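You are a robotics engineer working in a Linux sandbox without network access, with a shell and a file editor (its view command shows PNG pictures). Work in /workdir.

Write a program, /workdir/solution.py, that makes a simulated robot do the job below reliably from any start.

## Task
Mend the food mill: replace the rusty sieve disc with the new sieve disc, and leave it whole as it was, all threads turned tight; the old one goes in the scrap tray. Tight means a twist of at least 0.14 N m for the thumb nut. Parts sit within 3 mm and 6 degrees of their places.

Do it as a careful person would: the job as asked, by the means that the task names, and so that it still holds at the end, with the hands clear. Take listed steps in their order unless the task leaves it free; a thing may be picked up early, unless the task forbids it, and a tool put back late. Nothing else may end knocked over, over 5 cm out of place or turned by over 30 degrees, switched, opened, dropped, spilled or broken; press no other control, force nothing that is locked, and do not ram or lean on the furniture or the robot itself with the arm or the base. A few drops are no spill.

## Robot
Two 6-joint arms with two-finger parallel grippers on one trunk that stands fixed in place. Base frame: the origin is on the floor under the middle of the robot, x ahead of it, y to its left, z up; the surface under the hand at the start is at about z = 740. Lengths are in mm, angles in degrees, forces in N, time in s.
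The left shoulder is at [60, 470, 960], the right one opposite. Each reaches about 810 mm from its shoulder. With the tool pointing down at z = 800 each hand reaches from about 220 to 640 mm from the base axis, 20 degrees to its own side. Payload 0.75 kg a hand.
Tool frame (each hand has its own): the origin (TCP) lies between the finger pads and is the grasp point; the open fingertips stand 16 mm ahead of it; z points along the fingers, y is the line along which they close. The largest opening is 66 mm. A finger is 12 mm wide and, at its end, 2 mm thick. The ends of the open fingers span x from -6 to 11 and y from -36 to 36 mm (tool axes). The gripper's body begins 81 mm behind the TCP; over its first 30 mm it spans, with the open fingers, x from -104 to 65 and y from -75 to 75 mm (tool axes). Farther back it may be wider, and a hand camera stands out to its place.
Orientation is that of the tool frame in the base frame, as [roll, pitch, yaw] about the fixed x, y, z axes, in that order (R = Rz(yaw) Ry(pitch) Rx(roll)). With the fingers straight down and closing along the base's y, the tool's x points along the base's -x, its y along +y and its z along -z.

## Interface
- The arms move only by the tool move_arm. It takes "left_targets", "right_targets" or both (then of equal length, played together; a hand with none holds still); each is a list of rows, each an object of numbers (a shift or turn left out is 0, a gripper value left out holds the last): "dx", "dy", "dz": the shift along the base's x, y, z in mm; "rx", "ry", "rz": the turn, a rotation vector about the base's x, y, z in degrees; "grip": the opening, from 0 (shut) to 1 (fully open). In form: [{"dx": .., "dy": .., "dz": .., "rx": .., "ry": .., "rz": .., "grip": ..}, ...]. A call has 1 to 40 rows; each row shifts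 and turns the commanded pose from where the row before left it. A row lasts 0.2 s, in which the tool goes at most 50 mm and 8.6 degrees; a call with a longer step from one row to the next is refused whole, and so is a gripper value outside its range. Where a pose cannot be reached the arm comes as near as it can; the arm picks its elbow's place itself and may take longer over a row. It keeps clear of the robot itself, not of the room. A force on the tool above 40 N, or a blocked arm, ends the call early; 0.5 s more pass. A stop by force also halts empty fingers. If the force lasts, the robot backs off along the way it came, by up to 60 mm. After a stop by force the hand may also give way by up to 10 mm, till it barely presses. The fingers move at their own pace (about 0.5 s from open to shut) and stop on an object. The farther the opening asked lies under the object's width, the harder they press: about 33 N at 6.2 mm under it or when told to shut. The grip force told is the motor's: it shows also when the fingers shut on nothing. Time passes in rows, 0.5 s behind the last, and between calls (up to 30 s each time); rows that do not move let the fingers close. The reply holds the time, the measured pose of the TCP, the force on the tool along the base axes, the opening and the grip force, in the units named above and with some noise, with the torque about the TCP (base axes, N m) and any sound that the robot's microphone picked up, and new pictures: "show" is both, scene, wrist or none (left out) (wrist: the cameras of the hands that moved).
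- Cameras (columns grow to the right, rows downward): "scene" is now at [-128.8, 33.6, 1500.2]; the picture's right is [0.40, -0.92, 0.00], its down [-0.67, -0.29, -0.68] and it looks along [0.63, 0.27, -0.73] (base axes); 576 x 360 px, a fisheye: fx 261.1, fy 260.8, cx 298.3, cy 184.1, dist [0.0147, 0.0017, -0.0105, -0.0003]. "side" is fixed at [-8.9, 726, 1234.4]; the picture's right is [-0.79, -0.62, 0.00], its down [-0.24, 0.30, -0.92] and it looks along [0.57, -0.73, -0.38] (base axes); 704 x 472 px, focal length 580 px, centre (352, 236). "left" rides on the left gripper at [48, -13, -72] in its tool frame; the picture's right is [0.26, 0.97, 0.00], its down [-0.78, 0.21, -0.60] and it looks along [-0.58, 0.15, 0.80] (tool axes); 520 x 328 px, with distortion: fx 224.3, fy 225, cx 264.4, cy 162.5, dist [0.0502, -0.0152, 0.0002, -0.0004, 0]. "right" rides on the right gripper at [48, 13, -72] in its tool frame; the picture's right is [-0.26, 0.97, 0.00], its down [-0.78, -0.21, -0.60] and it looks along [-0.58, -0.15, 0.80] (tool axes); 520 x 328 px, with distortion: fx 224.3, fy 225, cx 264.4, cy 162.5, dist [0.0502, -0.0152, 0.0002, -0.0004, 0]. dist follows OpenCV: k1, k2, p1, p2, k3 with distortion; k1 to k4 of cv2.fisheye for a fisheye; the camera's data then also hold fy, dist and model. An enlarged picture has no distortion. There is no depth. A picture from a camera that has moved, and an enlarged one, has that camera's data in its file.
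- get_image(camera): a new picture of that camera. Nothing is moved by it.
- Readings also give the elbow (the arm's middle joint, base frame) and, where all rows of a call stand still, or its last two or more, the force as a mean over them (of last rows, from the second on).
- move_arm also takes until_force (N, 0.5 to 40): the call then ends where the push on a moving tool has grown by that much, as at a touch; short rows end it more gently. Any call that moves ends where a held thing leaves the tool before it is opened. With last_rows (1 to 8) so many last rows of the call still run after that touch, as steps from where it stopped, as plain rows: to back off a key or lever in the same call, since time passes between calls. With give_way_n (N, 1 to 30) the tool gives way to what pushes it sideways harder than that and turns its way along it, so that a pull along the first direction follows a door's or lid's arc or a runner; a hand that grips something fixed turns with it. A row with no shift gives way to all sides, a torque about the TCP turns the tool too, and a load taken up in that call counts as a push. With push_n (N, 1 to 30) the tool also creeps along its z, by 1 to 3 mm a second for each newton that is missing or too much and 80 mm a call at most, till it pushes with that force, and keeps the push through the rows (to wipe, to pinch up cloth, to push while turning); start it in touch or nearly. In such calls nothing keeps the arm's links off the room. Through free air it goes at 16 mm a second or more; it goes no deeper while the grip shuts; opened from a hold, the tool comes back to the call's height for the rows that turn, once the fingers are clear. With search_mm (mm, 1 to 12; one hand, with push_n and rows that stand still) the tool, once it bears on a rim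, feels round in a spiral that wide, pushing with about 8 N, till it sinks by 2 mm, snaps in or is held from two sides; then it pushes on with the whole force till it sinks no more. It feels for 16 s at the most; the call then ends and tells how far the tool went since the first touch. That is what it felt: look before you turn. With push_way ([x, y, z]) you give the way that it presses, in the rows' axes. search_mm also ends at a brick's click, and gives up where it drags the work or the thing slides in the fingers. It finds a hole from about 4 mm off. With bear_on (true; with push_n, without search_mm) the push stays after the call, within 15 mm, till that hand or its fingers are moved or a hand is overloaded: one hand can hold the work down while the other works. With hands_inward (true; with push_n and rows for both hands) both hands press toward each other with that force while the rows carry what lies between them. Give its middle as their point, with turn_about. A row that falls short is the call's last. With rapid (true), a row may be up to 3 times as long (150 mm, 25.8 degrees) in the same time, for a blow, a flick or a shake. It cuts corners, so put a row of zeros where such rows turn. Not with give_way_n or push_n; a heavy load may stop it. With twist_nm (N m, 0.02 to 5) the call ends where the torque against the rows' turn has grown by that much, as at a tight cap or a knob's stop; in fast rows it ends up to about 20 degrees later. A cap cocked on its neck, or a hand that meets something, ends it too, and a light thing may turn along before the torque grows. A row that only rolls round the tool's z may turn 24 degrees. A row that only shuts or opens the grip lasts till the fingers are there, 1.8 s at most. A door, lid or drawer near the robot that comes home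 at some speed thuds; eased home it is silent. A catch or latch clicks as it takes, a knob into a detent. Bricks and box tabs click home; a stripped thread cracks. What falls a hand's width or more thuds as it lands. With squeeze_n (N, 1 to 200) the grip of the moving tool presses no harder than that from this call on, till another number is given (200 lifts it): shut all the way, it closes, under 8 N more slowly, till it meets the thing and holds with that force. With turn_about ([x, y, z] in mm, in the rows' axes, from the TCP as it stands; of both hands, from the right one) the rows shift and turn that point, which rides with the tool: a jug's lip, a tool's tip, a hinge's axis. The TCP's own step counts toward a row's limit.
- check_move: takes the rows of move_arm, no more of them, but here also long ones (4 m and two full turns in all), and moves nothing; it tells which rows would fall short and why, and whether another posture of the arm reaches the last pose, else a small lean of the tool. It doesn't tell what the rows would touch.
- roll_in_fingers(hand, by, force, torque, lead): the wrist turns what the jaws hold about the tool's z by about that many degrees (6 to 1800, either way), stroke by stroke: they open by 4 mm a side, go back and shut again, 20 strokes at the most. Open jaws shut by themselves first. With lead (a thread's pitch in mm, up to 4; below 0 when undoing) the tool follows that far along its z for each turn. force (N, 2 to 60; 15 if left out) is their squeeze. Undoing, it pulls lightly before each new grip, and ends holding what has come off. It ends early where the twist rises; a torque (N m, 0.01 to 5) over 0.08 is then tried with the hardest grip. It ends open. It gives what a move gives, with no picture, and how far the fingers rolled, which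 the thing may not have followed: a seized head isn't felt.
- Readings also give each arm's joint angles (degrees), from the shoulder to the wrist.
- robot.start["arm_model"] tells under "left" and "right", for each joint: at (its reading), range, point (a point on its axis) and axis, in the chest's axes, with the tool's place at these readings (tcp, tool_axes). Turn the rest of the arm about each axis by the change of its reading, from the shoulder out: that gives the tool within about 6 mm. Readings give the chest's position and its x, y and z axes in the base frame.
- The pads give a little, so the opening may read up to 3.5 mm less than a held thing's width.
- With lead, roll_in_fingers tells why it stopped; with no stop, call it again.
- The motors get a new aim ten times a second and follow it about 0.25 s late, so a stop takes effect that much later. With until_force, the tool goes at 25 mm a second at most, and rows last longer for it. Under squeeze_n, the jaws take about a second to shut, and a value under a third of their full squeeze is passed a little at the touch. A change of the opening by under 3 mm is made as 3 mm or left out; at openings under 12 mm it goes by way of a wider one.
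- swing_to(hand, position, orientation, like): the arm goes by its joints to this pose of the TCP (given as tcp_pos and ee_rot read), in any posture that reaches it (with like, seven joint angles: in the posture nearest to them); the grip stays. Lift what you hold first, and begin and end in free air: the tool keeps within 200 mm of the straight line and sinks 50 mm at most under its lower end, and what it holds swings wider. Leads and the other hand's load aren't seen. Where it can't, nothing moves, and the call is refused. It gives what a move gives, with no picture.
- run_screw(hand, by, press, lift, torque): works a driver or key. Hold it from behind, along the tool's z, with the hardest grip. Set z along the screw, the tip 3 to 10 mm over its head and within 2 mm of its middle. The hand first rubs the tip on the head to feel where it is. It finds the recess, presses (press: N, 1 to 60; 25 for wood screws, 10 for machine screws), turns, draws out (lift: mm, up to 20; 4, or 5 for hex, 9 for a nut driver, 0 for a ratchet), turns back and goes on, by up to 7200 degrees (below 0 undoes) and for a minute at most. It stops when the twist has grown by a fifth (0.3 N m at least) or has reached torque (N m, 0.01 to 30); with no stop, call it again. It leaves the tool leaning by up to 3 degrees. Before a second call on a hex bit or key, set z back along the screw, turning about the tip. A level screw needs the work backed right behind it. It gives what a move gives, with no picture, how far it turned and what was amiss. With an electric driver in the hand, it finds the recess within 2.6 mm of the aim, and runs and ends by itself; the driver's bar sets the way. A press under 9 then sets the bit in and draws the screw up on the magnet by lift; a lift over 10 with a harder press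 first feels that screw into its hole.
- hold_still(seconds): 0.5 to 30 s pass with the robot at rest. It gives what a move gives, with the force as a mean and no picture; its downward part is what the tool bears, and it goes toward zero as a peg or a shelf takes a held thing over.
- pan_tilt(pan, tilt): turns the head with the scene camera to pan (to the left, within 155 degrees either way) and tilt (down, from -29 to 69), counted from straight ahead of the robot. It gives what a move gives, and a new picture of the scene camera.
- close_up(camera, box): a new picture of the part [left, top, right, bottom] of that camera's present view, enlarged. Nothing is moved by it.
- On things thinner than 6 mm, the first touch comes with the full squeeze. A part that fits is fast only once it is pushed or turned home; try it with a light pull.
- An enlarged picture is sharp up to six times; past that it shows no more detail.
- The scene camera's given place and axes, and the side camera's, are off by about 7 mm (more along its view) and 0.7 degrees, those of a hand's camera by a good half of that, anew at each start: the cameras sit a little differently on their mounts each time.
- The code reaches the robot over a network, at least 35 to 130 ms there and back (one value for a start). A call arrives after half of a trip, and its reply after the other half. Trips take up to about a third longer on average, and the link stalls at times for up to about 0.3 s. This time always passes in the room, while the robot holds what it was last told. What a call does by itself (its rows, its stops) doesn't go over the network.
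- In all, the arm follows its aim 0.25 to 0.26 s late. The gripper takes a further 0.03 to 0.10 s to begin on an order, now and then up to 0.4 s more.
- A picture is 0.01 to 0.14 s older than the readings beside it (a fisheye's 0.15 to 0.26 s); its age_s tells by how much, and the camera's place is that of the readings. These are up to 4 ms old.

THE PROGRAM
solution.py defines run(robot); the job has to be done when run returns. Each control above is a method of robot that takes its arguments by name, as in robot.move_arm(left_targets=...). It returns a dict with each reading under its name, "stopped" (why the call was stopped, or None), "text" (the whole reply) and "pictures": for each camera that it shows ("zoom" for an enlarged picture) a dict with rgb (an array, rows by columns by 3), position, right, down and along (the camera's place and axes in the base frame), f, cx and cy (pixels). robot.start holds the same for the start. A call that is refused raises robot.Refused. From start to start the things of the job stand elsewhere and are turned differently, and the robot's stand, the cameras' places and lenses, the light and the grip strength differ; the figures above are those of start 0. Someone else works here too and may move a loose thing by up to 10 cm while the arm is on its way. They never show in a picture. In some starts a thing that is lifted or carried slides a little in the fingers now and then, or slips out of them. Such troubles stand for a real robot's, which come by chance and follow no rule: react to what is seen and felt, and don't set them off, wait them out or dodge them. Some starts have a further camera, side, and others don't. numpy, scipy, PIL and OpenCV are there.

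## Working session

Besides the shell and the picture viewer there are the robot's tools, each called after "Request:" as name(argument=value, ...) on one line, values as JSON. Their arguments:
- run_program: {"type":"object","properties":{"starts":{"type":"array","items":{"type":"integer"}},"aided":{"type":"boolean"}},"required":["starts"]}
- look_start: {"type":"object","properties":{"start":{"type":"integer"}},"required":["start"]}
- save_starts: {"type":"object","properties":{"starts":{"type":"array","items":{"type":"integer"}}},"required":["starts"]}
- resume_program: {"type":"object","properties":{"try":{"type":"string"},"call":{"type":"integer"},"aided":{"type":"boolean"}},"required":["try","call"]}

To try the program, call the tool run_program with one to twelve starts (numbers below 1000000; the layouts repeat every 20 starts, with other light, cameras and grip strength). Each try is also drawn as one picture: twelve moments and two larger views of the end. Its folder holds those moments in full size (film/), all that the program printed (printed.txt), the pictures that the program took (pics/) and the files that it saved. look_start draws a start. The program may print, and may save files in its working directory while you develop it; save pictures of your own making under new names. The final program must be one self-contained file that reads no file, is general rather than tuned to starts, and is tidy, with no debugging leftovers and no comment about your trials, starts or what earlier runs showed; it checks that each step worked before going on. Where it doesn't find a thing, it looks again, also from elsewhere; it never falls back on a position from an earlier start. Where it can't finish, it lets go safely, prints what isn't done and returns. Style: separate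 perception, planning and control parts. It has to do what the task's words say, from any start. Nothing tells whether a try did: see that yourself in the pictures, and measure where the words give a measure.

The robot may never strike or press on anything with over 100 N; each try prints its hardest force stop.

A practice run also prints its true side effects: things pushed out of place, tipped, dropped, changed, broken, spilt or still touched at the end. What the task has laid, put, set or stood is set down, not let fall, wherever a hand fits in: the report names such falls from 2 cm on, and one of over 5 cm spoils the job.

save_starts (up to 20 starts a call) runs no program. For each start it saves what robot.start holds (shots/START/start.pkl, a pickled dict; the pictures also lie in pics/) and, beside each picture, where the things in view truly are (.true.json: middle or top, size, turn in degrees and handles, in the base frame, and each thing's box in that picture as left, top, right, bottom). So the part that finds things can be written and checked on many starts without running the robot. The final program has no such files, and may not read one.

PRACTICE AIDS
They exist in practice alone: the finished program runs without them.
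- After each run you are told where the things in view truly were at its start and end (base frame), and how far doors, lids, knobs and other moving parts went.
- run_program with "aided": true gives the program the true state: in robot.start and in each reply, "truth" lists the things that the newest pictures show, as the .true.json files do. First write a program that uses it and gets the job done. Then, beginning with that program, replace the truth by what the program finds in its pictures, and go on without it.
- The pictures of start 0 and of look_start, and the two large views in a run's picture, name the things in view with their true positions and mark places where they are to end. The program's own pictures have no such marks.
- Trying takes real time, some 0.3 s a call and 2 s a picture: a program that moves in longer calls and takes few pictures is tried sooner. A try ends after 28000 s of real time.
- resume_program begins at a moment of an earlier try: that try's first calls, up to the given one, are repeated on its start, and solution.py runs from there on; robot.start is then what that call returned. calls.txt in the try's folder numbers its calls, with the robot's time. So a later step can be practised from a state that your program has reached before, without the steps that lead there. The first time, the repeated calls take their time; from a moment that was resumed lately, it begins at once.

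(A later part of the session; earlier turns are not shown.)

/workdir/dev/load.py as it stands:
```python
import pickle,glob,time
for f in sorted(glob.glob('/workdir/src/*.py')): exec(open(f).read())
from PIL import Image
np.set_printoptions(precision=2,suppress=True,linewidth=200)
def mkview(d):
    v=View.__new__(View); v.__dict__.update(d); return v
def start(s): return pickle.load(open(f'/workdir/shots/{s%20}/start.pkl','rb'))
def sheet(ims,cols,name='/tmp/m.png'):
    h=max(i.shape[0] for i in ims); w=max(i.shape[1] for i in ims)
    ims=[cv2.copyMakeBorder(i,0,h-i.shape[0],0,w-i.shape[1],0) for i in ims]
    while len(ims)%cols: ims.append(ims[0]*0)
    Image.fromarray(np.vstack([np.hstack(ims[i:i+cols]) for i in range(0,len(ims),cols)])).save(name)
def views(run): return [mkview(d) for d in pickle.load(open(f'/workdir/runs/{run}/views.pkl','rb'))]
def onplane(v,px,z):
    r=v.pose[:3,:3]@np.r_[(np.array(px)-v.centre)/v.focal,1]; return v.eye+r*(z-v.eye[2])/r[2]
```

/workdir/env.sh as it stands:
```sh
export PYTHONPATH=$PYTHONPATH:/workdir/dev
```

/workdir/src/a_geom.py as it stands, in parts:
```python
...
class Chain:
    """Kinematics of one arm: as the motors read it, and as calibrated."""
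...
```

Request:
resume_program(try="017_start0", call=498, aided=true)

```text
start 0: the program ran to its end; ended at 910 s after 31 calls; force stops 0; side effects: fm crank is still touched; picture: runs/018_start0/film.png
truly, at the start (base frame, mm): food mill bowl middle [439.0, -46.0, 821.0], turned -48.0 degrees; sieve disc middle [534.0, -342.0, 753.0], turned 177.0 degrees; mill paddle middle [475.0, -92.0, 821.0], turned -48.0 degrees; mill bridge middle [467.0, -83.0, 843.0], turned -48.0 degrees; mill crank middle [468.0, -112.0, 883.0], turned -88.0 degrees; thumb nut middle [467.0, -83.0, 894.0], turned -48.0 degrees; rusty sieve disc middle [467.0, -83.0, 786.0], turned -48.0 degrees; scrap tray top [525.0, 295.0, 744.0], turned -90.0 degrees
truly, at the end (base frame, mm): food mill bowl middle [442.0, -59.0, 821.0], turned -56.0 degrees; sieve disc middle [465.0, -100.0, 786.0], turned 179.0 degrees; mill paddle middle [470.0, -110.0, 821.0], turned -61.0 degrees; mill bridge middle [465.0, -100.0, 843.0], turned -56.0 degrees; mill crank middle [464.0, -127.0, 958.0], turned -93.0 degrees; thumb nut middle [300.0, -235.0, 748.0], turned -86.0 degrees; rusty sieve disc middle [305.0, -113.0, 753.0], turned -75.0 degrees; scrap tray top [525.0, 295.0, 744.0], turned -90.0 degrees; leaflet middle [734.0, 58.0, 873.0], turned -93.0 degrees; scrap tray middle [525.0, 295.0, 752.0], turned -90.0 degrees
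```

```bash
cd /workdir && . env.sh; tail -n +2 runs/018_start0/log.txt | grep -v "   low"
```

```text
18.8 23.1
    T mill crank [407.0, -288.0, 759.0] -93.0 0
20 23.1 19.3 None
    T mill crank [406.0, -289.0, 775.0] -92.0 0
50 23.1 18.6 None
    T mill crank [406.0, -290.0, 807.0] -93.0 0
80 23.1 18.8 None
    T mill crank [408.0, -288.0, 838.0] -92.0 0
110 23.1 18.9 None
    T mill crank [406.0, -289.0, 868.0] -92.0 0
140 23.1 18.7 None
    T mill crank [406.0, -290.0, 900.0] -93.0 0
170 23.1 18.5 None
    T mill crank [407.0, -287.0, 928.0] -93.0 0
200 23.1 18.7 None
    T mill crank [406.0, -289.0, 958.0] -93.0 0
1 23.1 18.3 None
    T mill crank [415.0, -262.0, 957.0] -93.0 0
2 23.1 18.5 None
    T mill crank [424.0, -235.0, 959.0] -93.0 0
3 23.1 18.8 None
    T mill crank [434.0, -208.0, 958.0] -93.0 0
4 23.1 18.5 None
    T mill crank [444.0, -181.0, 956.0] -93.0 0
5 23.1 18.7 None
    T mill crank [454.0, -153.0, 958.0] -93.0 0
6 23.1 18.3 None
    T mill crank [464.0, -127.0, 958.0] -93.0 0
```

```bash
cd /workdir && . env.sh; cat > dev/layouts.py <<'EOF'
from load import *
import json
def things(s):
    T={}
    for f in glob.glob(f'/workdir/shots/{s%20}/pics/*.true.json'):
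        for t in json.load(open(f))['things']:
            T.setdefault(t['name'],{}).update(t)
    return T
if __name__=='__main__':
  for s in range(20):
    T=things(s); c=np.array(T['mill bridge']['centre'][:2]); d=np.array(T['sieve disc']['centre'][:2]) if 'sieve disc' in T else np.zeros(2)
    st=start(s); R=Chain(st,'right').shoulder; L=Chain(st,'left').shoulder
    tr=T.get('scrap tray',{}); tr=np.array((tr.get('top') or tr.get('centre') or [0,0])[:2])
    print(s,c,'yaw',T['mill bridge']['yaw'],'rR %.0f rL %.0f'%(np.linalg.norm(c-R[:2]),np.linalg.norm(c-L[:2])),'disc',d,'%.0f'%np.linalg.norm(d-R[:2]),'tray',tr,'%.0f'%np.linalg.norm(tr-L[:2]),'leaf',T.get('leaflet',{}).get('centre'),T.get('leaflet',{}).get('yaw'),R)
EOF
python dev/layouts.py
```

```text
0 [467. -83.] yaw -48.0 rR 561 rL 687 disc [ 534. -342.] 491 tray [525. 295.] 497 leaf None None [  60.19 -469.98  959.9 ]
1 [353. -33.] yaw -121.0 rR 526 rL 582 disc [ 454. -295.] 431 tray [475. 295.] 450 leaf [735.0, -155.0, 873.0] -83.0 [  59.9 -470.1  960. ]
2 [ 398. -133.] yaw -128.0 rR 477 rL 691 disc [ 538. -382.] 486 tray [525. 245.] 517 leaf None None [  60.29 -470.08  959.9 ]
3 [ 368. -135.] yaw -116.0 rR 455 rL 679 disc [ 369. -344.] 334 tray [525. 195.] 540 leaf [687.0, -173.0, 873.0] -91.0 [  60.  -469.9  960. ]
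4 [381. -43.] yaw -65.0 rR 534 rL 605 disc [ 476. -279.] 458 tray [425. 295.] 405 leaf None None [  60.19 -469.98  960.1 ]
5 [ 440. -103.] yaw -83.0 rR 528 rL 688 disc [ 463. -291.] 441 tray [575. 245.] 562 leaf None None [  60.49 -469.98  960.  ]
6 [ 373. -145.] yaw -61.0 rR 451 rL 690 disc [ 320. -451.] 261 tray [425. 195.] 457 leaf None None [  60.1 -470.1  960. ]
7 [ 367. -136.] yaw -103.0 rR 454 rL 679 disc [ 393. -417.] 337 tray [425. 195.] 457 leaf [690.0, -67.0, 873.0] -90.0 [  60.  -470.   959.9]
8 [ 368. -158.] yaw -82.0 rR 438 rL 700 disc [ 295. -369.] 255 tray [475. 195.] 498 leaf None None [  60.29 -469.68  959.9 ]
9 [408.   9.] yaw -91.0 rR 592 rL 578 disc [ 423. -216.] 443 tray [425. 295.] 405 leaf [664.0, 68.0, 873.0] -85.0 [  60.  -469.9  959.9]
10 [ 386. -128.] yaw -130.0 rR 472 rL 681 disc [ 506. -428.] 448 tray [525. 195.] 540 leaf None None [  60.  -470.   959.7]
11 [ 385. -110.] yaw -41.0 rR 485 rL 665 disc [ 502. -418.] 445 tray [525. 195.] 540 leaf None None [  60.1 -470.   959.9]
12 [ 349. -134.] yaw -76.0 rR 443 rL 669 disc [ 408. -370.] 362 tray [425. 195.] 457 leaf [659.0, -172.0, 873.0] -88.0 [  60.  -470.1  960. ]
13 [ 415. -105.] yaw -93.0 rR 509 rL 676 disc [ 334. -361.] 295 tray [425. 195.] 457 leaf [676.0, -83.0, 873.0] -88.0 [  60.1 -470.2  960. ]
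14 [422. -80.] yaw -104.0 rR 532 rL 658 disc [ 412. -328.] 379 tray [475. 245.] 472 leaf [714.0, -39.0, 873.0] -99.0 [  60.2 -470.1  959.7]
15 [ 362. -154.] yaw -88.0 rR 437 rL 693 disc [ 301. -399.] 251 tray [475. 195.] 498 leaf [628.0, -137.0, 873.0] -94.0 [  60.1 -470.   959.9]
16 [ 403. -185.] yaw -80.0 rR 446 rL 740 disc [ 348. -442.] 289 tray [475. 195.] 498 leaf [713.0, -160.0, 873.0] -101.0 [  59.9 -469.9  960. ]
17 [ 382. -116.] yaw -38.0 rR 479 rL 669 disc [ 463. -353.] 420 tray [475. 245.] 472 leaf None None [  59.9 -470.   960.2]
18 [ 361. -128.] yaw -116.0 rR 456 rL 669 disc [ 408. -456.] 348 tray [475. 195.] 498 leaf [718.0, -69.0, 873.0] -86.0 [  59.9 -470.1  959.9]
19 [424. -81.] yaw -103.0 rR 533 rL 660 disc [ 334. -311.] 317 tray [475. 295.] 450 leaf [714.0, -151.0, 873.0] -83.0 [  60.1 -470.1  959.9]
```

```bash
cd /workdir && ls -la . src dev runs && cat env.sh && cat src/a_geom.py
```

```text
.:
total 72
drwxr-xr-x  8 agent agent  4096 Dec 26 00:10 .
drwxr-xr-x 22 root  root   4096 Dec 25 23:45 ..
drwxr-xr-x  2 agent agent  4096 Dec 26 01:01 dev
-rw-r--r--  1 agent agent    43 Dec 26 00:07 env.sh
drwxr-xr-x  2 agent agent  4096 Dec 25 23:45 pics
drwxr-xr-x 22 agent agent  4096 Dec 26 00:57 runs
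drwxr-xr-x 22 agent agent  4096 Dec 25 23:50 shots
-rw-r--r--  1 agent agent 31303 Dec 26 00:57 solution.py
drwxr-xr-x  2 agent agent  4096 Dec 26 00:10 src
drwxr-xr-x  3 agent agent  4096 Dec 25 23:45 start0
-rw-r--r--  1 agent agent   635 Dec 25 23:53 tab.py

dev:
total 30084
drwxr-xr-x 2 agent agent     4096 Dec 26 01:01 .
drwxr-xr-x 8 agent agent     4096 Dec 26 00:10 ..
-rw-r--r-- 1 agent agent     2707 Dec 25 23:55 base0.py
-rw-r--r-- 1 agent agent     3470 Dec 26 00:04 cal0.py
-rw-r--r-- 1 agent agent      901 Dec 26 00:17 cal_s0.pkl
-rw-r--r-- 1 agent agent      672 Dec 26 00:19 cal_s0.py
-rw-r--r-- 1 agent agent     3163 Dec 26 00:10 exp1.py
-rw-r--r-- 1 agent agent     2002 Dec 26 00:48 exp10.py
-rw-r--r-- 1 agent agent     2430 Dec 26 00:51 exp11.py
-rw-r--r-- 1 agent agent      625 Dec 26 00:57 exp12.py
-rw-r--r-- 1 agent agent      987 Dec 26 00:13 exp2.py
-rw-r--r-- 1 agent agent     1160 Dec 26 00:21 exp3.py
-rw-r--r-- 1 agent agent     1269 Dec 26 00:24 exp4.py
-rw-r--r-- 1 agent agent     1461 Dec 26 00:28 exp5.py
-rw-r--r-- 1 agent agent      971 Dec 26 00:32 exp6.py
-rw-r--r-- 1 agent agent     1609 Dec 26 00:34 exp7.py
-rw-r--r-- 1 agent agent     1493 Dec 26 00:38 exp8.py
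-rw-r--r-- 1 agent agent     1469 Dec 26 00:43 exp9.py
-rw-r--r-- 1 agent agent     1707 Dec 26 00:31 fric.py
-rw-r--r-- 1 agent agent     2681 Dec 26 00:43 hdr.py
-rw-r--r-- 1 agent agent     1061 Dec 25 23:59 kin0.py
-rw-r--r-- 1 agent agent      856 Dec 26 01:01 layouts.py
-rw-r--r-- 1 agent agent      877 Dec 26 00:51 load.py
-rw-r--r-- 1 agent agent      333 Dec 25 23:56 mont.py
-rw-r--r-- 1 agent agent  9196459 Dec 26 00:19 mv0.pkl
-rw-r--r-- 1 agent agent      337 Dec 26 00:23 showv.py
-rw-r--r-- 1 agent agent      882 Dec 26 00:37 stiff.py
-rw-r--r-- 1 agent agent 21496968 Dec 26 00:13 views0.pkl

runs:
total 88
drwxr-xr-x 22 agent agent 4096 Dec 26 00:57 .
drwxr-xr-x  8 agent agent 4096 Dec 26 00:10 ..
drwxr-xr-x  4 agent agent 4096 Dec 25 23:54 002_start0
drwxr-xr-x  4 agent agent 4096 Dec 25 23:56 003_start0
drwxr-xr-x  4 agent agent 4096 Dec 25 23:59 004_start0
drwxr-xr-x  4 agent agent 4096 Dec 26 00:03 005_start0
drwxr-xr-x  4 agent agent 4096 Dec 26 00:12 006_start0
drwxr-xr-x  4 agent agent 4096 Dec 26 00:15 007_start0
drwxr-xr-x  4 agent agent 4096 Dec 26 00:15 007_start1
drwxr-xr-x  4 agent agent 4096 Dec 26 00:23 008_start0
drwxr-xr-x  4 agent agent 4096 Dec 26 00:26 009_start0
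drwxr-xr-x  4 agent agent 4096 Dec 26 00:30 010_start0
drwxr-xr-x  4 agent agent 4096 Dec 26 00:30 010_start1
drwxr-xr-x  4 agent agent 4096 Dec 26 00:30 010_start2
drwxr-xr-x  4 agent agent 4096 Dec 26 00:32 011_start0
drwxr-xr-x  4 agent agent 4096 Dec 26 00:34 012_start0
drwxr-xr-x  4 agent agent 4096 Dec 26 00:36 013_start0
drwxr-xr-x  4 agent agent 4096 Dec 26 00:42 014_start0
drwxr-xr-x  4 agent agent 4096 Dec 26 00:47 015_start0
drwxr-xr-x  4 agent agent 4096 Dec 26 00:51 016_start0
drwxr-xr-x  4 agent agent 4096 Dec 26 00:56 017_start0
drwxr-xr-x  4 agent agent 4096 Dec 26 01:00 018_start0

src:
total 44
drwxr-xr-x 2 agent agent  4096 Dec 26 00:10 .
drwxr-xr-x 8 agent agent  4096 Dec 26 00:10 ..
-rw-r--r-- 1 agent agent  8871 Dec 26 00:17 a_geom.py
-rw-r--r-- 1 agent agent 10088 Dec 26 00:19 b_view.py
-rw-r--r-- 1 agent agent  8366 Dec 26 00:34 e_arm.py
export PYTHONPATH=$PYTHONPATH:/workdir/dev
import cv2
import numpy as np
from scipy.spatial.transform import Rotation

# =============================================================================
# Geometry. Lengths in mm, angles in degrees, poses are 4 x 4 matrices.
# =============================================================================

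BENCH = 740.0                       # height of the bench top
UP = np.array([0.0, 0.0, 1.0])


class Trouble(Exception):
    """A step that could not be done."""


def turn(vector):
    """Rotation matrix of a rotation vector."""
    return cv2.Rodrigues(np.radians(np.asarray(vector, float)))[0]


def turn_of(matrix):
    """Rotation vector of a rotation matrix."""
    return np.degrees(Rotation.from_matrix(matrix).as_rotvec())


def pose(position=(0, 0, 0), rotation=None):
    result = np.eye(4)
    result[:3, 3] = position
    if rotation is not None:
        result[:3, :3] = rotation
    return result


def upright(x, y, z, yaw=0.0):
    return pose((x, y, z), turn((0, 0, yaw)))


def inverse(t):
    return pose(-t[:3, :3].T @ t[:3, 3], t[:3, :3].T)


def carry(t, points):
    """Points moved by a pose."""
    return np.asarray(points, float) @ t[:3, :3].T + t[:3, 3]


def shifted(t, shift):
    return pose(t[:3, 3] + shift, t[:3, :3])


def raised(t, height):
    return shifted(t, height * UP)


def difference(start, end):
    """Shift and rotation vector, in base axes, from one pose to another."""
    return np.r_[end[:3, 3] - start[:3, 3], turn_of(end[:3, :3] @ start[:3, :3].T)]


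def displaced(t, step):
    return pose(t[:3, 3] + step[:3], turn(step[3:]) @ t[:3, :3])


def yaw_of(t):
    return np.degrees(np.arctan2(t[1, 0], t[0, 0]))


def lean_of(t):
    return np.degrees(np.arccos(np.clip(t[2, 2], -1, 1)))


def wrap(angle, period=360.0):
    return (angle + period / 2) % period - period / 2


def heading(azimuth):
    return np.array([np.cos(np.radians(azimuth)), np.sin(np.radians(azimuth)), 0.0])


def azimuth_of(vector):
    return np.degrees(np.arctan2(vector[1], vector[0]))


def unit(vectors):
    return vectors / np.maximum(np.linalg.norm(vectors, axis=-1, keepdims=True), 1e-9)


def hand_axes(azimuth, tilt, roll=0.0):
    """Tool axes with the fingers leaning from straight down toward an azimuth.

    Without roll the hand's camera hangs on the lower side, looking that way.
    """
    return (turn((0, 0, azimuth)) @ turn((0, -tilt, 0)) @ np.diag([-1.0, 1.0, -1.0])
            @ turn((0, 0, roll)))


def picture_pose(picture):
    axes = np.array([picture["right"], picture["down"], picture["along"]], float).T
    return pose(picture["position"], Rotation.from_matrix(axes).as_matrix())


def cross_matrix(v):
    """For rows of vectors, the matrices that take the cross product with them."""
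    return np.cross(v[:, None, :], -np.eye(3))


class Chain:
    """Kinematics of one arm: as the motors read it, and as calibrated."""

    JOINTS = [0, 1, 3, 4, 5, 6]
    # Calibration: joint zeros (6), base shift (3) and tilt (2), camera shift and turn (6).
    SPREAD = np.array([1.5, 1.5, 1.5, 3, 3, 3, 3, 3, 10, 1, 1, 3, 3, 3, 0.3, 0.3, 0.3])

    def __init__(self, start, side):
        model = start["arm_model"][side]
        chest = pose(start["chest position"],
                     Rotation.from_matrix(np.array(start["chest axes"]).T).as_matrix())
        self.at = np.array(model["at"])[self.JOINTS]
        self.limits = np.array(model["range"])[self.JOINTS]
        self.points = carry(chest, np.array(model["point"])[self.JOINTS])
        self.axes = unit(np.array(model["axis"])[self.JOINTS] @ chest[:3, :3].T)
        axes = Rotation.from_matrix(np.array(model["tool_axes"]).T).as_matrix()
        self.home = chest @ pose(model["tcp"], axes)
        self.shoulder = self.points[1]
        self.errors = np.zeros(len(self.SPREAD))
        self.read_mount = inverse(self.home) @ picture_pose(start["pictures"][side])
        self.camera_bias = np.zeros(3)      # of the pictures' positions against the readings

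    def forward(self, q):
        """Tool pose, joint points and joint axes as the motors read them."""
        t = np.eye(4)
        points, axes = np.empty((6, 3)), np.empty((6, 3))
        for i in range(6):
            points[i] = t[:3, :3] @ self.points[i] + t[:3, 3]
            axes[i] = t[:3, :3] @ self.axes[i]
            r = turn(self.axes[i] * (q[i] - self.at[i]))
            t = t @ pose(self.points[i] - r @ self.points[i], r)
        return t @ self.home, points, axes

    def read_pose(self, q):
        return self.forward(q)[0]

    def jacobian(self, q):
        """The read tool pose, and its shift and turn for a degree of each joint."""
        tool, points, axes = self.forward(q)
        return tool, np.vstack([np.radians(np.cross(axes, tool[:3, 3] - points)).T, axes.T])

    def fused(self, q, read):
        """Joint readings sharpened by the reading of the tool's pose."""
        tool, jacobian = self.jacobian(q)
        weight = np.array([0.1, 0.1, 0.1, 0.07, 0.07, 0.07]) ** -2
        normal = jacobian.T @ (weight[:, None] * jacobian) + np.eye(6) / 0.05 ** 2
        return q + np.linalg.solve(normal, jacobian.T @ (weight * difference(tool, read)))

    def read_joints(self, target, q):
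        """Joint readings near q that go with a read tool pose, or None."""
        q = np.array(q, float)
        for _ in range(25):
            tool, jacobian = self.jacobian(q)
            error = difference(tool, target)
            if np.abs(error).max() < 2e-3:
                return q
            step = np.linalg.solve(jacobian.T @ jacobian + 1e-4 * np.eye(6), jacobian.T @ error)
            q += step * min(1.0, 25 / np.abs(step).max())
        return None

    def base(self, errors):
        tilt = turn((errors[9], errors[10], 0))
        return pose(self.points[0] - tilt @ self.points[0] + errors[6:9], tilt)

    def true_pose(self, q, errors=None):
        errors = self.errors if errors is None else errors
        return self.base(errors) @ self.read_pose(q + errors[:6])

    def true_joints(self, target, q):
        """Joint readings near q at which the tool truly stands at the target, or None."""
        q = self.read_joints(inverse(self.base(self.errors)) @ target, q + self.errors[:6])
        return None if q is None else q - self.errors[:6]

    def mount(self, errors=None):
        """The camera's true pose in the tool frame."""
        errors = self.errors if errors is None else errors
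        return self.read_mount @ pose(errors[11:14], turn(errors[14:17]))

    def true_camera(self, q, read_camera, errors=None):
        """Where the camera truly was for a picture taken at about these joint readings."""
        read_tool = shifted(read_camera, -self.camera_bias) @ inverse(self.read_mount)
        return self.true_pose(q, errors) @ inverse(self.read_pose(q)) @ read_tool @ self.mount(errors)

    def learn_read_mount(self, views):
        """Averages how the pictures' poses sit against the readings."""
        tools = [self.read_pose(view.q) for view in views]
        terms = np.vstack([np.c_[tool[:3, :3], np.eye(3)] for tool in tools])
        gaps = np.concatenate([view.read_pose[:3, 3] - tool[:3, 3] for view, tool in zip(views, tools)])
        offsets = np.linalg.lstsq(terms, gaps, rcond=None)[0]
        axes = Rotation.from_matrix([tool[:3, :3].T @ view.read_pose[:3, :3]
                                     for view, tool in zip(views, tools)]).mean()
        self.read_mount, self.camera_bias = pose(offsets[:3], axes.as_matrix()), offsets[3:]

    def posture(self, target):
        """Elbow-up joint readings for a true tool pose, or None where it is out of reach."""
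        wrist = carry(target, (0, 0, -200)) - self.shoulder
        span = np.linalg.norm(wrist)
        if not 200 < span < 604:
            return None
        bend = 2 * np.degrees(np.arccos(span / 606))
        rise = np.degrees(np.arcsin(wrist[2] / span))
        swing = self.axes[0][2] * azimuth_of(wrist)
        q = np.array([swing, 78.7 - rise - bend / 2, bend + 11.3, 0.0, 45.0, 0.0])
        tool, _, axes = self.forward(q)
        forearm, fingers = axes[3], target[:3, 2]
        if forearm @ (tool[:3, 3] - self.shoulder) < 0:
            forearm = -forearm
        hinge = unit(np.cross(forearm, fingers))
        q[3] = np.degrees(np.arctan2(np.cross(axes[4], hinge) @ axes[3], axes[4] @ hinge))
        q[4] = np.degrees(np.arccos(np.clip(forearm @ fingers, -1, 1)))
        tool, _, axes = self.forward(q)
        q[5] = turn_of(target[:3, :3] @ tool[:3, :3].T) @ axes[5]
        return self.true_joints(target, q)

    def room(self, q):
        """Degrees left to the nearest joint limit or stretched-out posture."""
        if q is None:
            return -1.0
        return min((q - self.limits[:, 0]).min(), (self.limits[:, 1] - q).min(),
                   q[2] - 22, q[4] - 12, 100 - abs(q[3]))
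```

```bash
cd /workdir && cat src/b_view.py && cat src/e_arm.py
```

```text
# =============================================================================
# Perception: pictures and the calibration of the arms on the bench's grain
# =============================================================================

class View:
    """A picture with its lens and its pose (x right, y down, z along)."""

    def __init__(self, picture):
        self.rgb = np.asarray(picture["rgb"])
        self.height, self.width = self.rgb.shape[:2]
        self.focal = np.array([picture["f"], picture.get("fy", picture["f"])], float)
        self.centre = np.array([picture["cx"], picture["cy"]], float) - 0.5
        self.model = picture.get("model")
        self.dist = np.asarray(picture.get("dist", np.zeros(5)), float)
        self.pose = self.read_pose = picture_pose(picture)
        self.side = self.q = self.hand = self.opening = None

    @property
    def eye(self):
        return self.pose[:3, 3]

    def project(self, points):
        """Pixels of points; those far off the line of sight land outside the picture."""
        local = carry(inverse(self.pose), points)
        depth = local[..., 2]
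        ahead = depth > 0.4 * np.linalg.norm(local, axis=-1)
        flat = local[..., :2] / np.where(ahead, depth, 1.0)[..., None]
        r2 = (flat ** 2).sum(-1)
        k = self.dist
        if self.model == "fisheye":
            r = np.sqrt(r2) + 1e-9
            a = np.arctan(r)
            gain = a * (1 + k[0] * a ** 2 + k[1] * a ** 4 + k[2] * a ** 6 + k[3] * a ** 8) / r
            flat = flat * gain[..., None]
        elif k.any():
            x, y = flat[..., 0], flat[..., 1]
            gain = 1 + k[0] * r2 + k[1] * r2 ** 2 + k[4] * r2 ** 3
            flat = np.stack([x * gain + 2 * k[2] * x * y + k[3] * (r2 + 2 * x * x),
                             y * gain + 2 * k[3] * x * y + k[2] * (r2 + 2 * y * y)], -1)
        return np.where(ahead[..., None], flat * self.focal + self.centre, -1e4)

    def inside(self, pixels, margin=0):
        return ((pixels >= margin) & (pixels <= np.array([self.width, self.height]) - 1 - margin)).all(-1)

    def scale(self, points):
        """Pixels per mm at these points."""
        return self.focal[0] / np.maximum((points - self.eye) @ self.pose[:3, 2], 1.0)


def sample(image, pixels, smooth=True):
    """The image's values at an array of pixels with two leading axes."""
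    pixels = pixels.astype(np.float32)
    return cv2.remap(image, pixels[..., 0], pixels[..., 1],
                     cv2.INTER_LINEAR if smooth else cv2.INTER_NEAREST)


def wood_mask(rgb):
    hsv = cv2.cvtColor(cv2.GaussianBlur(rgb, (0, 0), 0.8).astype(np.float32) / 255, cv2.COLOR_RGB2HSV)
    return (hsv[..., 0] > 18) & (hsv[..., 0] < 55) & (hsv[..., 1] > 0.2) & (hsv[..., 2] > 0.2)


class Grain:
    """The bench's grain in one view, laid flat on a grid."""

    STEP = 1.5
    XS, YS = np.arange(180, 800, STEP), np.arange(-720, 720, STEP)
    GRID = np.stack([*np.meshgrid(XS, YS), np.full((len(YS), len(XS)), BENCH)], -1)
    HALF = 16

    def __init__(self, view):
        self.pose = view.pose
        wood = cv2.morphologyEx(wood_mask(view.rgb).astype(np.uint8), cv2.MORPH_CLOSE, np.ones((3, 3)))
        wood = cv2.erode(wood, np.ones((7, 7), np.uint8), borderValue=0)
        pixels = view.project(self.GRID)
        slant = np.linalg.norm(self.GRID - view.eye, axis=-1) / (view.eye[2] - BENCH)
        pixels[np.sqrt(slant) / view.scale(self.GRID) > 3.0] = -99
        self.mask = sample(wood, pixels, smooth=False).astype(np.float32)
        grey = sample(np.log(view.rgb.astype(np.float32).mean(2) + 10), pixels) * self.mask
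        fine, coarse = (cv2.GaussianBlur(grey, (0, 0), s) / (cv2.GaussianBlur(self.mask, (0, 0), s) + 1e-6)
                        for s in (0.9, 4))
        self.detail = (fine - coarse) * self.mask
        self.whole = cv2.blur(self.mask, (2 * self.HALF + 1,) * 2) > 0.97

    def matches(self, other, reach):
        """Patches seen in both: their rays in either camera and a 2 x 2 weight."""
        half, rim, rows = self.HALF, self.HALF + reach, []
        both = (self.whole & other.whole)[rim:-rim:22, rim:-rim:22]
        for i, j in np.argwhere(both) * 22 + rim:
            score = cv2.matchTemplate(other.detail[i - rim:i + rim + 1, j - rim:j + rim + 1],
                                      self.detail[i - half:i + half + 1, j - half:j + half + 1],
                                      cv2.TM_CCOEFF_NORMED)
            _, peak, _, (x, y) = cv2.minMaxLoc(score)
            if peak < 0.6 or min(x, y) < 1 or max(x, y) > 2 * reach - 1:
                continue
            n = score[y - 1:y + 2, x - 1:x + 2]
            skew = (n[0, 2] + n[2, 0] - n[2, 2] - n[0, 0]) / 4
            bend = np.array([[2 * peak - n[1, 2] - n[1, 0], skew], [skew, 2 * peak - n[2, 1] - n[0, 1]]])
            sharpness, ways = np.linalg.eigh(bend)
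            if sharpness[0] < 0.005:
                continue
            fine = np.linalg.solve(bend, [(n[1, 2] - n[1, 0]) / 2, (n[2, 1] - n[0, 1]) / 2])
            if np.abs(fine).max() < 1.2:
                shift = np.r_[(np.array([x, y]) - reach + fine) * self.STEP, 0]
                rows.append(np.r_[self.GRID[i, j], self.GRID[i, j] + shift,
                                  (ways * np.sqrt(sharpness / 0.2)).T.ravel()])
        if len(rows) < 8:
            return np.empty((0, 10))
        rows = np.array(rows)
        _, agree = cv2.findHomography(rows[:, 0:2].copy(), rows[:, 3:5].copy(), cv2.RANSAC, 2.0)
        if agree is None or agree.sum() < 8:
            return np.empty((0, 10))
        rows = rows[agree[:, 0] > 0]
        return np.c_[carry(inverse(self.pose), rows[:, 0:3]), carry(inverse(other.pose), rows[:, 3:6]),
                     rows[:, 6:]]


def match_views(views, reach):
    """Grain matches of each view with those that overlap it most, led by both views' indices."""
    grains = [Grain(view) for view in views]
    cover = np.array([grain.whole[::8, ::8].ravel() for grain in grains], np.float32)
    overlap = cover @ cover.T
    np.fill_diagonal(overlap, 0)
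    sides = np.array([view.side for view in views])
    pairs = set()
    for i, view in enumerate(views):
        for group, count in ((sides == view.side, 6), (sides != view.side, 2)):
            best = np.argsort(-overlap[i] * group)[:count]
            pairs |= {(min(i, j), max(i, j)) for j in best if group[j] and overlap[i, j] > 40}
    found = [(pair, grains[pair[0]].matches(grains[pair[1]], reach)) for pair in sorted(pairs)]
    return np.vstack([np.empty((0, 12))] + [np.c_[np.tile(pair, (len(m), 1)), m] for pair, m in found])


def grain_equations(matches, cameras, scale):
    """Normal equations of the grain matches for a shift and turn of each camera, and the gaps."""
    spots, slopes, heights = [], [], 0
    index = matches[:, :2].astype(int)
    for column, rays in ((0, matches[:, 2:5]), (1, matches[:, 5:8])):
        t = cameras[index[:, column]]
        rays = np.einsum("nij,nj->ni", t[:, :3, :3], rays)
        height = t[:, 2, 3] - BENCH
        rays *= (-height / rays[:, 2])[:, None]
        flatten = np.concatenate([np.tile(np.eye(2), (len(rays), 1, 1)),
                                  -rays[:, :2, None] / rays[:, 2:, None]], 2)
        spots.append(t[:, :2, 3] + rays[:, :2])
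        slopes.append(np.concatenate([flatten, -np.radians(flatten @ cross_matrix(rays))], 2))
        heights = heights + height
    weights = matches[:, 8:].reshape(-1, 2, 2) * (600 / heights)[:, None, None]
    gaps = np.einsum("nij,nj->ni", weights, spots[0] - spots[1])
    slopes = weights @ np.concatenate([slopes[0], -slopes[1]], 2)
    trust = 0.3 / (scale ** 2 + (gaps ** 2).sum(1))
    normal, pull = np.zeros((6 * len(cameras),) * 2), np.zeros(6 * len(cameras))
    for pair in np.unique(index, axis=0):
        rows = (index == pair).all(1)
        columns = (6 * pair[:, None] + np.arange(6)).ravel()
        normal[np.ix_(columns, columns)] += np.einsum("n,nij,nik->jk", trust[rows], slopes[rows], slopes[rows])
        pull[columns] += np.einsum("n,nij,ni->j", trust[rows], slopes[rows], gaps[rows])
    return normal, pull, gaps


def calibrate(chains, views):
    """Fits both arms' errors so that all hand pictures agree about the bench's grain.

    Gives the typical disagreement that is left, in mm.
    """
    sides = list(chains)
    for side in sides:
        chains[side].learn_read_mount([view for view in views if view.side == side])
    spread = np.tile(Chain.SPREAD, (2, 1))
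    spread[0, [0, 6, 7]] = 1e-3         # the first arm fixes where the frame lies on the bench
    count = spread.size
    spread = np.r_[spread.ravel(), np.tile([0.15, 0.15, 0.15, 0.04, 0.04, 0.04], len(views))]

    def cameras(x):
        errors = dict(zip(sides, x[:count].reshape(2, -1)))
        return np.array([displaced(chains[v.side].true_camera(v.q, v.read_pose, errors[v.side]), noise)
                         for v, noise in zip(views, x[count:].reshape(-1, 6))])

    x = np.r_[np.concatenate([chains[side].errors for side in sides]), np.zeros(6 * len(views))]
    for reach, scale in ((28, 3.0), (12, 1.0), (4, 0.4)):
        for view, camera in zip(views, cameras(x)):
            view.pose = camera
        matches = match_views(views, reach)
        if len(matches) < 200:
            return np.inf
        here = cameras(x)
        effects = [np.concatenate([difference(*pair) for pair in zip(here, cameras(x + 0.01 * e))]) / 0.01
                   for e in np.eye(len(x))[:count]]
        effects = np.c_[np.array(effects).T, np.eye(6 * len(views))]
        for _ in range(5):
            normal, pull, gaps = grain_equations(matches, cameras(x), scale)
            x = x - np.linalg.solve(effects.T @ normal @ effects + np.diag(spread ** -2),
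                                    effects.T @ pull + x / spread ** 2)
    for side, errors in zip(sides, x[:count].reshape(2, -1)):
        chains[side].errors = errors
    x[count:] = 0
    for view, camera in zip(views, cameras(x)):
        view.pose = camera
    return np.median(np.abs(grain_equations(matches, cameras(x), scale)[2]))


# =============================================================================
# Control: the arms
# =============================================================================

OPEN = 66.0                         # the gripper's largest opening


class Arm:
    """Drives one arm to true poses, making up for the sag and friction of its joints."""

    SAG = np.array([0, 1.45, 0.5, 2.5, 2.5, 0])                 # for a lever of 500 mm
    FRICTION = np.array([0.14, 0.2, 0.37, 0.1, 0.22, 0.18])     # how far a joint trails its aim
    LOADED_FRICTION = np.array([0, 1.0, 0, 0, 0, 0])            # more for a lever of 500 mm
    LEARNING = np.array([0, 0.4, 0.1, 0, 0.05, 0])
    NOISE = np.array([0.02, 0.03, 0.04, 0.08, 0.08, 0.1])       # errors not worth a move

    def __init__(self, robot, side):
        self.robot, self.side = robot, side
        self.chain = Chain(robot.start, side)
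        self.take(robot.start)
        self.aim = self.q.copy()            # the joints of the commanded pose
        self.trim = np.zeros(6)             # the sag that the model leaves unexplained
        self.focus = np.zeros(3)            # the point, in the tool frame, that has to be exact

    def take(self, reply):
        """Takes the readings from a reply."""
        side = self.side
        self.reply = reply
        self.opening = reply[side + "_width"]
        self.force = np.array(reply[side + "_force"])
        self.torque = np.array(reply[side + "_wrist_torque"])
        read = pose(reply[side + "_tcp_pos"],
                    Rotation.from_euler("xyz", reply[side + "_ee_rot"], degrees=True).as_matrix())
        self.q = self.chain.fused(np.array(reply[side + "_joint angles"])[Chain.JOINTS], read)
        return reply

    @property
    def tool(self):
        return self.chain.true_pose(self.q)

    @property
    def camera(self):
        return self.tool @ self.chain.mount()

    def swing(self, q):
        """Lets the robot go to a posture, which makes its commanded pose known."""
        read = self.chain.read_pose(q)
        angles = Rotation.from_matrix(read[:3, :3]).as_euler("xyz", degrees=True)
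        self.take(self.robot.swing_to(hand=self.side, position=read[:3, 3].tolist(),
                                      orientation=angles.tolist(), like=np.insert(q, 2, 0).tolist()))
        self.aim = q.copy()

    def send(self, rows, **options):
        """Plays rows; False if the robot stopped them and set its aim where it stood."""
        for first in range(0, len(rows), 40):
            self.take(self.robot.move_arm(**{self.side + "_targets": rows[first:first + 40]}, **options))
            if self.reply["stopped"]:
                self.aim = self.q.copy()
                return False
        return True

    def rows_to(self, aim):
        """Rows that bring the commanded pose to these joints."""
        step = difference(self.chain.read_pose(self.aim), self.chain.read_pose(aim))
        count = int(max(np.linalg.norm(step[:3]) / 48, np.linalg.norm(step[3:]) / 8.4)) + 1
        self.aim = aim
        return [dict(zip(("dx", "dy", "dz", "rx", "ry", "rz"), map(float, step / count)))] * count

    def aim_for(self, q, way=0.0):
        """The aim that brings the joints to q from the given ways, or rests them there."""
        tool, points, axes = self.chain.forward(q)
        lever = -np.cross(axes, carry(tool, (0, 0, -120)) - points)[:, 2] / 500
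        return q - self.SAG * lever - self.trim + way * (self.FRICTION + self.LOADED_FRICTION * np.abs(lever))

    def follow(self, path, free=True, **options):
        """Moves through a list of joint readings; False if the robot stopped on the way."""
        rows, last = [], self.q
        for q in path:
            way = np.clip((q - last) * len(path) / self.NOISE, -1, 1).astype(int)
            if not rows and len(path) > 1:
                rows += self.rows_to(self.aim_for(last, way))
            rows += self.rows_to(self.aim_for(q, way))
            last = q
        rows += [{}] * 3 + self.rows_to(self.aim_for(last))
        if not self.send(rows, **options):
            return False
        if free:
            self.trim += self.LEARNING * np.abs(way) * np.clip(self.q - last, -0.8, 0.8)
        return True

    def line(self, target, step):
        """Joint readings along the straight way to a true pose."""
        start, path, q = self.tool, [], self.q
        way = difference(start, target)
        count = int(max(np.linalg.norm(way[:3]) / step, np.linalg.norm(way[3:]) / min(7, step / 2))) + 1
        for i in range(1, count + 1):
            q = self.chain.true_joints(displaced(start, way * i / count), q)
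            if q is None:
                raise Trouble(f"the {self.side} arm can't reach its goal")
            path.append(q)
        return path

    def sweep(self, goal):
        """Joint readings along the even way to a posture."""
        steps = np.abs(goal - self.q) / (3.5, 3.5, 4, 7, 7, 7.5)
        count = int(steps.max()) + 1
        return [self.q + (goal - self.q) * i / count for i in range(1, count + 1)]

    def error(self, target):
        """Shift of the focus and turn of the tool that are left to a true pose."""
        focus = pose(self.focus)
        return difference(self.tool @ focus, target @ focus)

    def correction(self, target, weights):
        """Joint readings for a pose nearby, using as few joints as will do."""
        tool, jacobian = self.chain.jacobian(self.q)
        jacobian[:3] += np.radians(np.cross(jacobian[3:].T, tool[:3, :3] @ self.focus)).T
        reluctance = np.diag([0.3, 2.0, 0.3, 0.2, 0.2, 0.1])
        terms = np.vstack([weights[:, None] * jacobian, reluctance])
        wanted = np.r_[weights * self.error(target), np.zeros(6)]
        step = np.linalg.lstsq(terms, wanted, rcond=None)[0]
        if abs(step[1]) < 0.15:
            terms[:, 1] = 0
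            step = np.linalg.lstsq(terms, wanted, rcond=None)[0]
        return self.q + step

    def settle(self, target, across=0.6, height=1.5, angle=0.7, tries=6):
        """Corrects the pose until it is on the target; gives the error in parts of what is allowed."""
        weights = 0.4 / np.array([across, across, height, angle, angle, angle])
        for attempt in range(tries + 1):
            error = self.error(target)
            left = max(np.linalg.norm(error[:2]) / across, abs(error[2]) / height, np.linalg.norm(error[3:]) / angle)
            if left < 1 or attempt == tries:
                break
            self.follow([self.correction(target, weights)])
        return left

    def slide(self, target, step=25.0, **within):
        """Goes straight to a true pose."""
        self.follow(self.line(target, step))
        return self.settle(target, **within)

    def grip(self, opening, squeeze=200):
        self.send([{"grip": float(np.clip(opening / OPEN, 0, 1))}], squeeze_n=squeeze)
        return self.opening

    def look(self, points=None, margin=0.0):
        """A picture from the hand's camera, enlarged round the points if there are any."""
        if points is None:
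            reply = self.robot.get_image(camera=self.side)
            view = View(reply["pictures"][self.side])
        else:
            lens = View(self.robot.start["pictures"][self.side])
            lens.pose = self.camera
            reply = self.robot.close_up(camera=self.side, box=box_round(lens, points, margin))
            view = View(reply["pictures"]["zoom"])
        view.side, view.q, view.opening = self.side, self.q, self.opening
        view.pose = self.chain.true_camera(self.q, view.read_pose)
        view.hand = view.pose @ inverse(self.chain.mount())
        return view


def box_round(lens, points, margin):
    """The part of a camera's view that holds the points, with a margin in mm."""
    points = np.asarray(points, float).reshape(-1, 3)
    pixels = lens.project(points) + 0.5
    seen = pixels[:, 0] > -5e3
    size = np.array([lens.width, lens.height], float)
    if not seen.any():
        return [0.0, 0.0, *size.tolist()]
    rim = margin * lens.scale(points[seen]).max()
    low = np.clip(pixels[seen].min(0) - rim, 0, size)
    high = np.clip(pixels[seen].max(0) + rim, 0, size)
    half = np.maximum((high - low) / 2, size / 12)
    middle = np.clip((low + high) / 2, half, size - half)
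    return np.r_[middle - half, middle + half].round(1).tolist()
```

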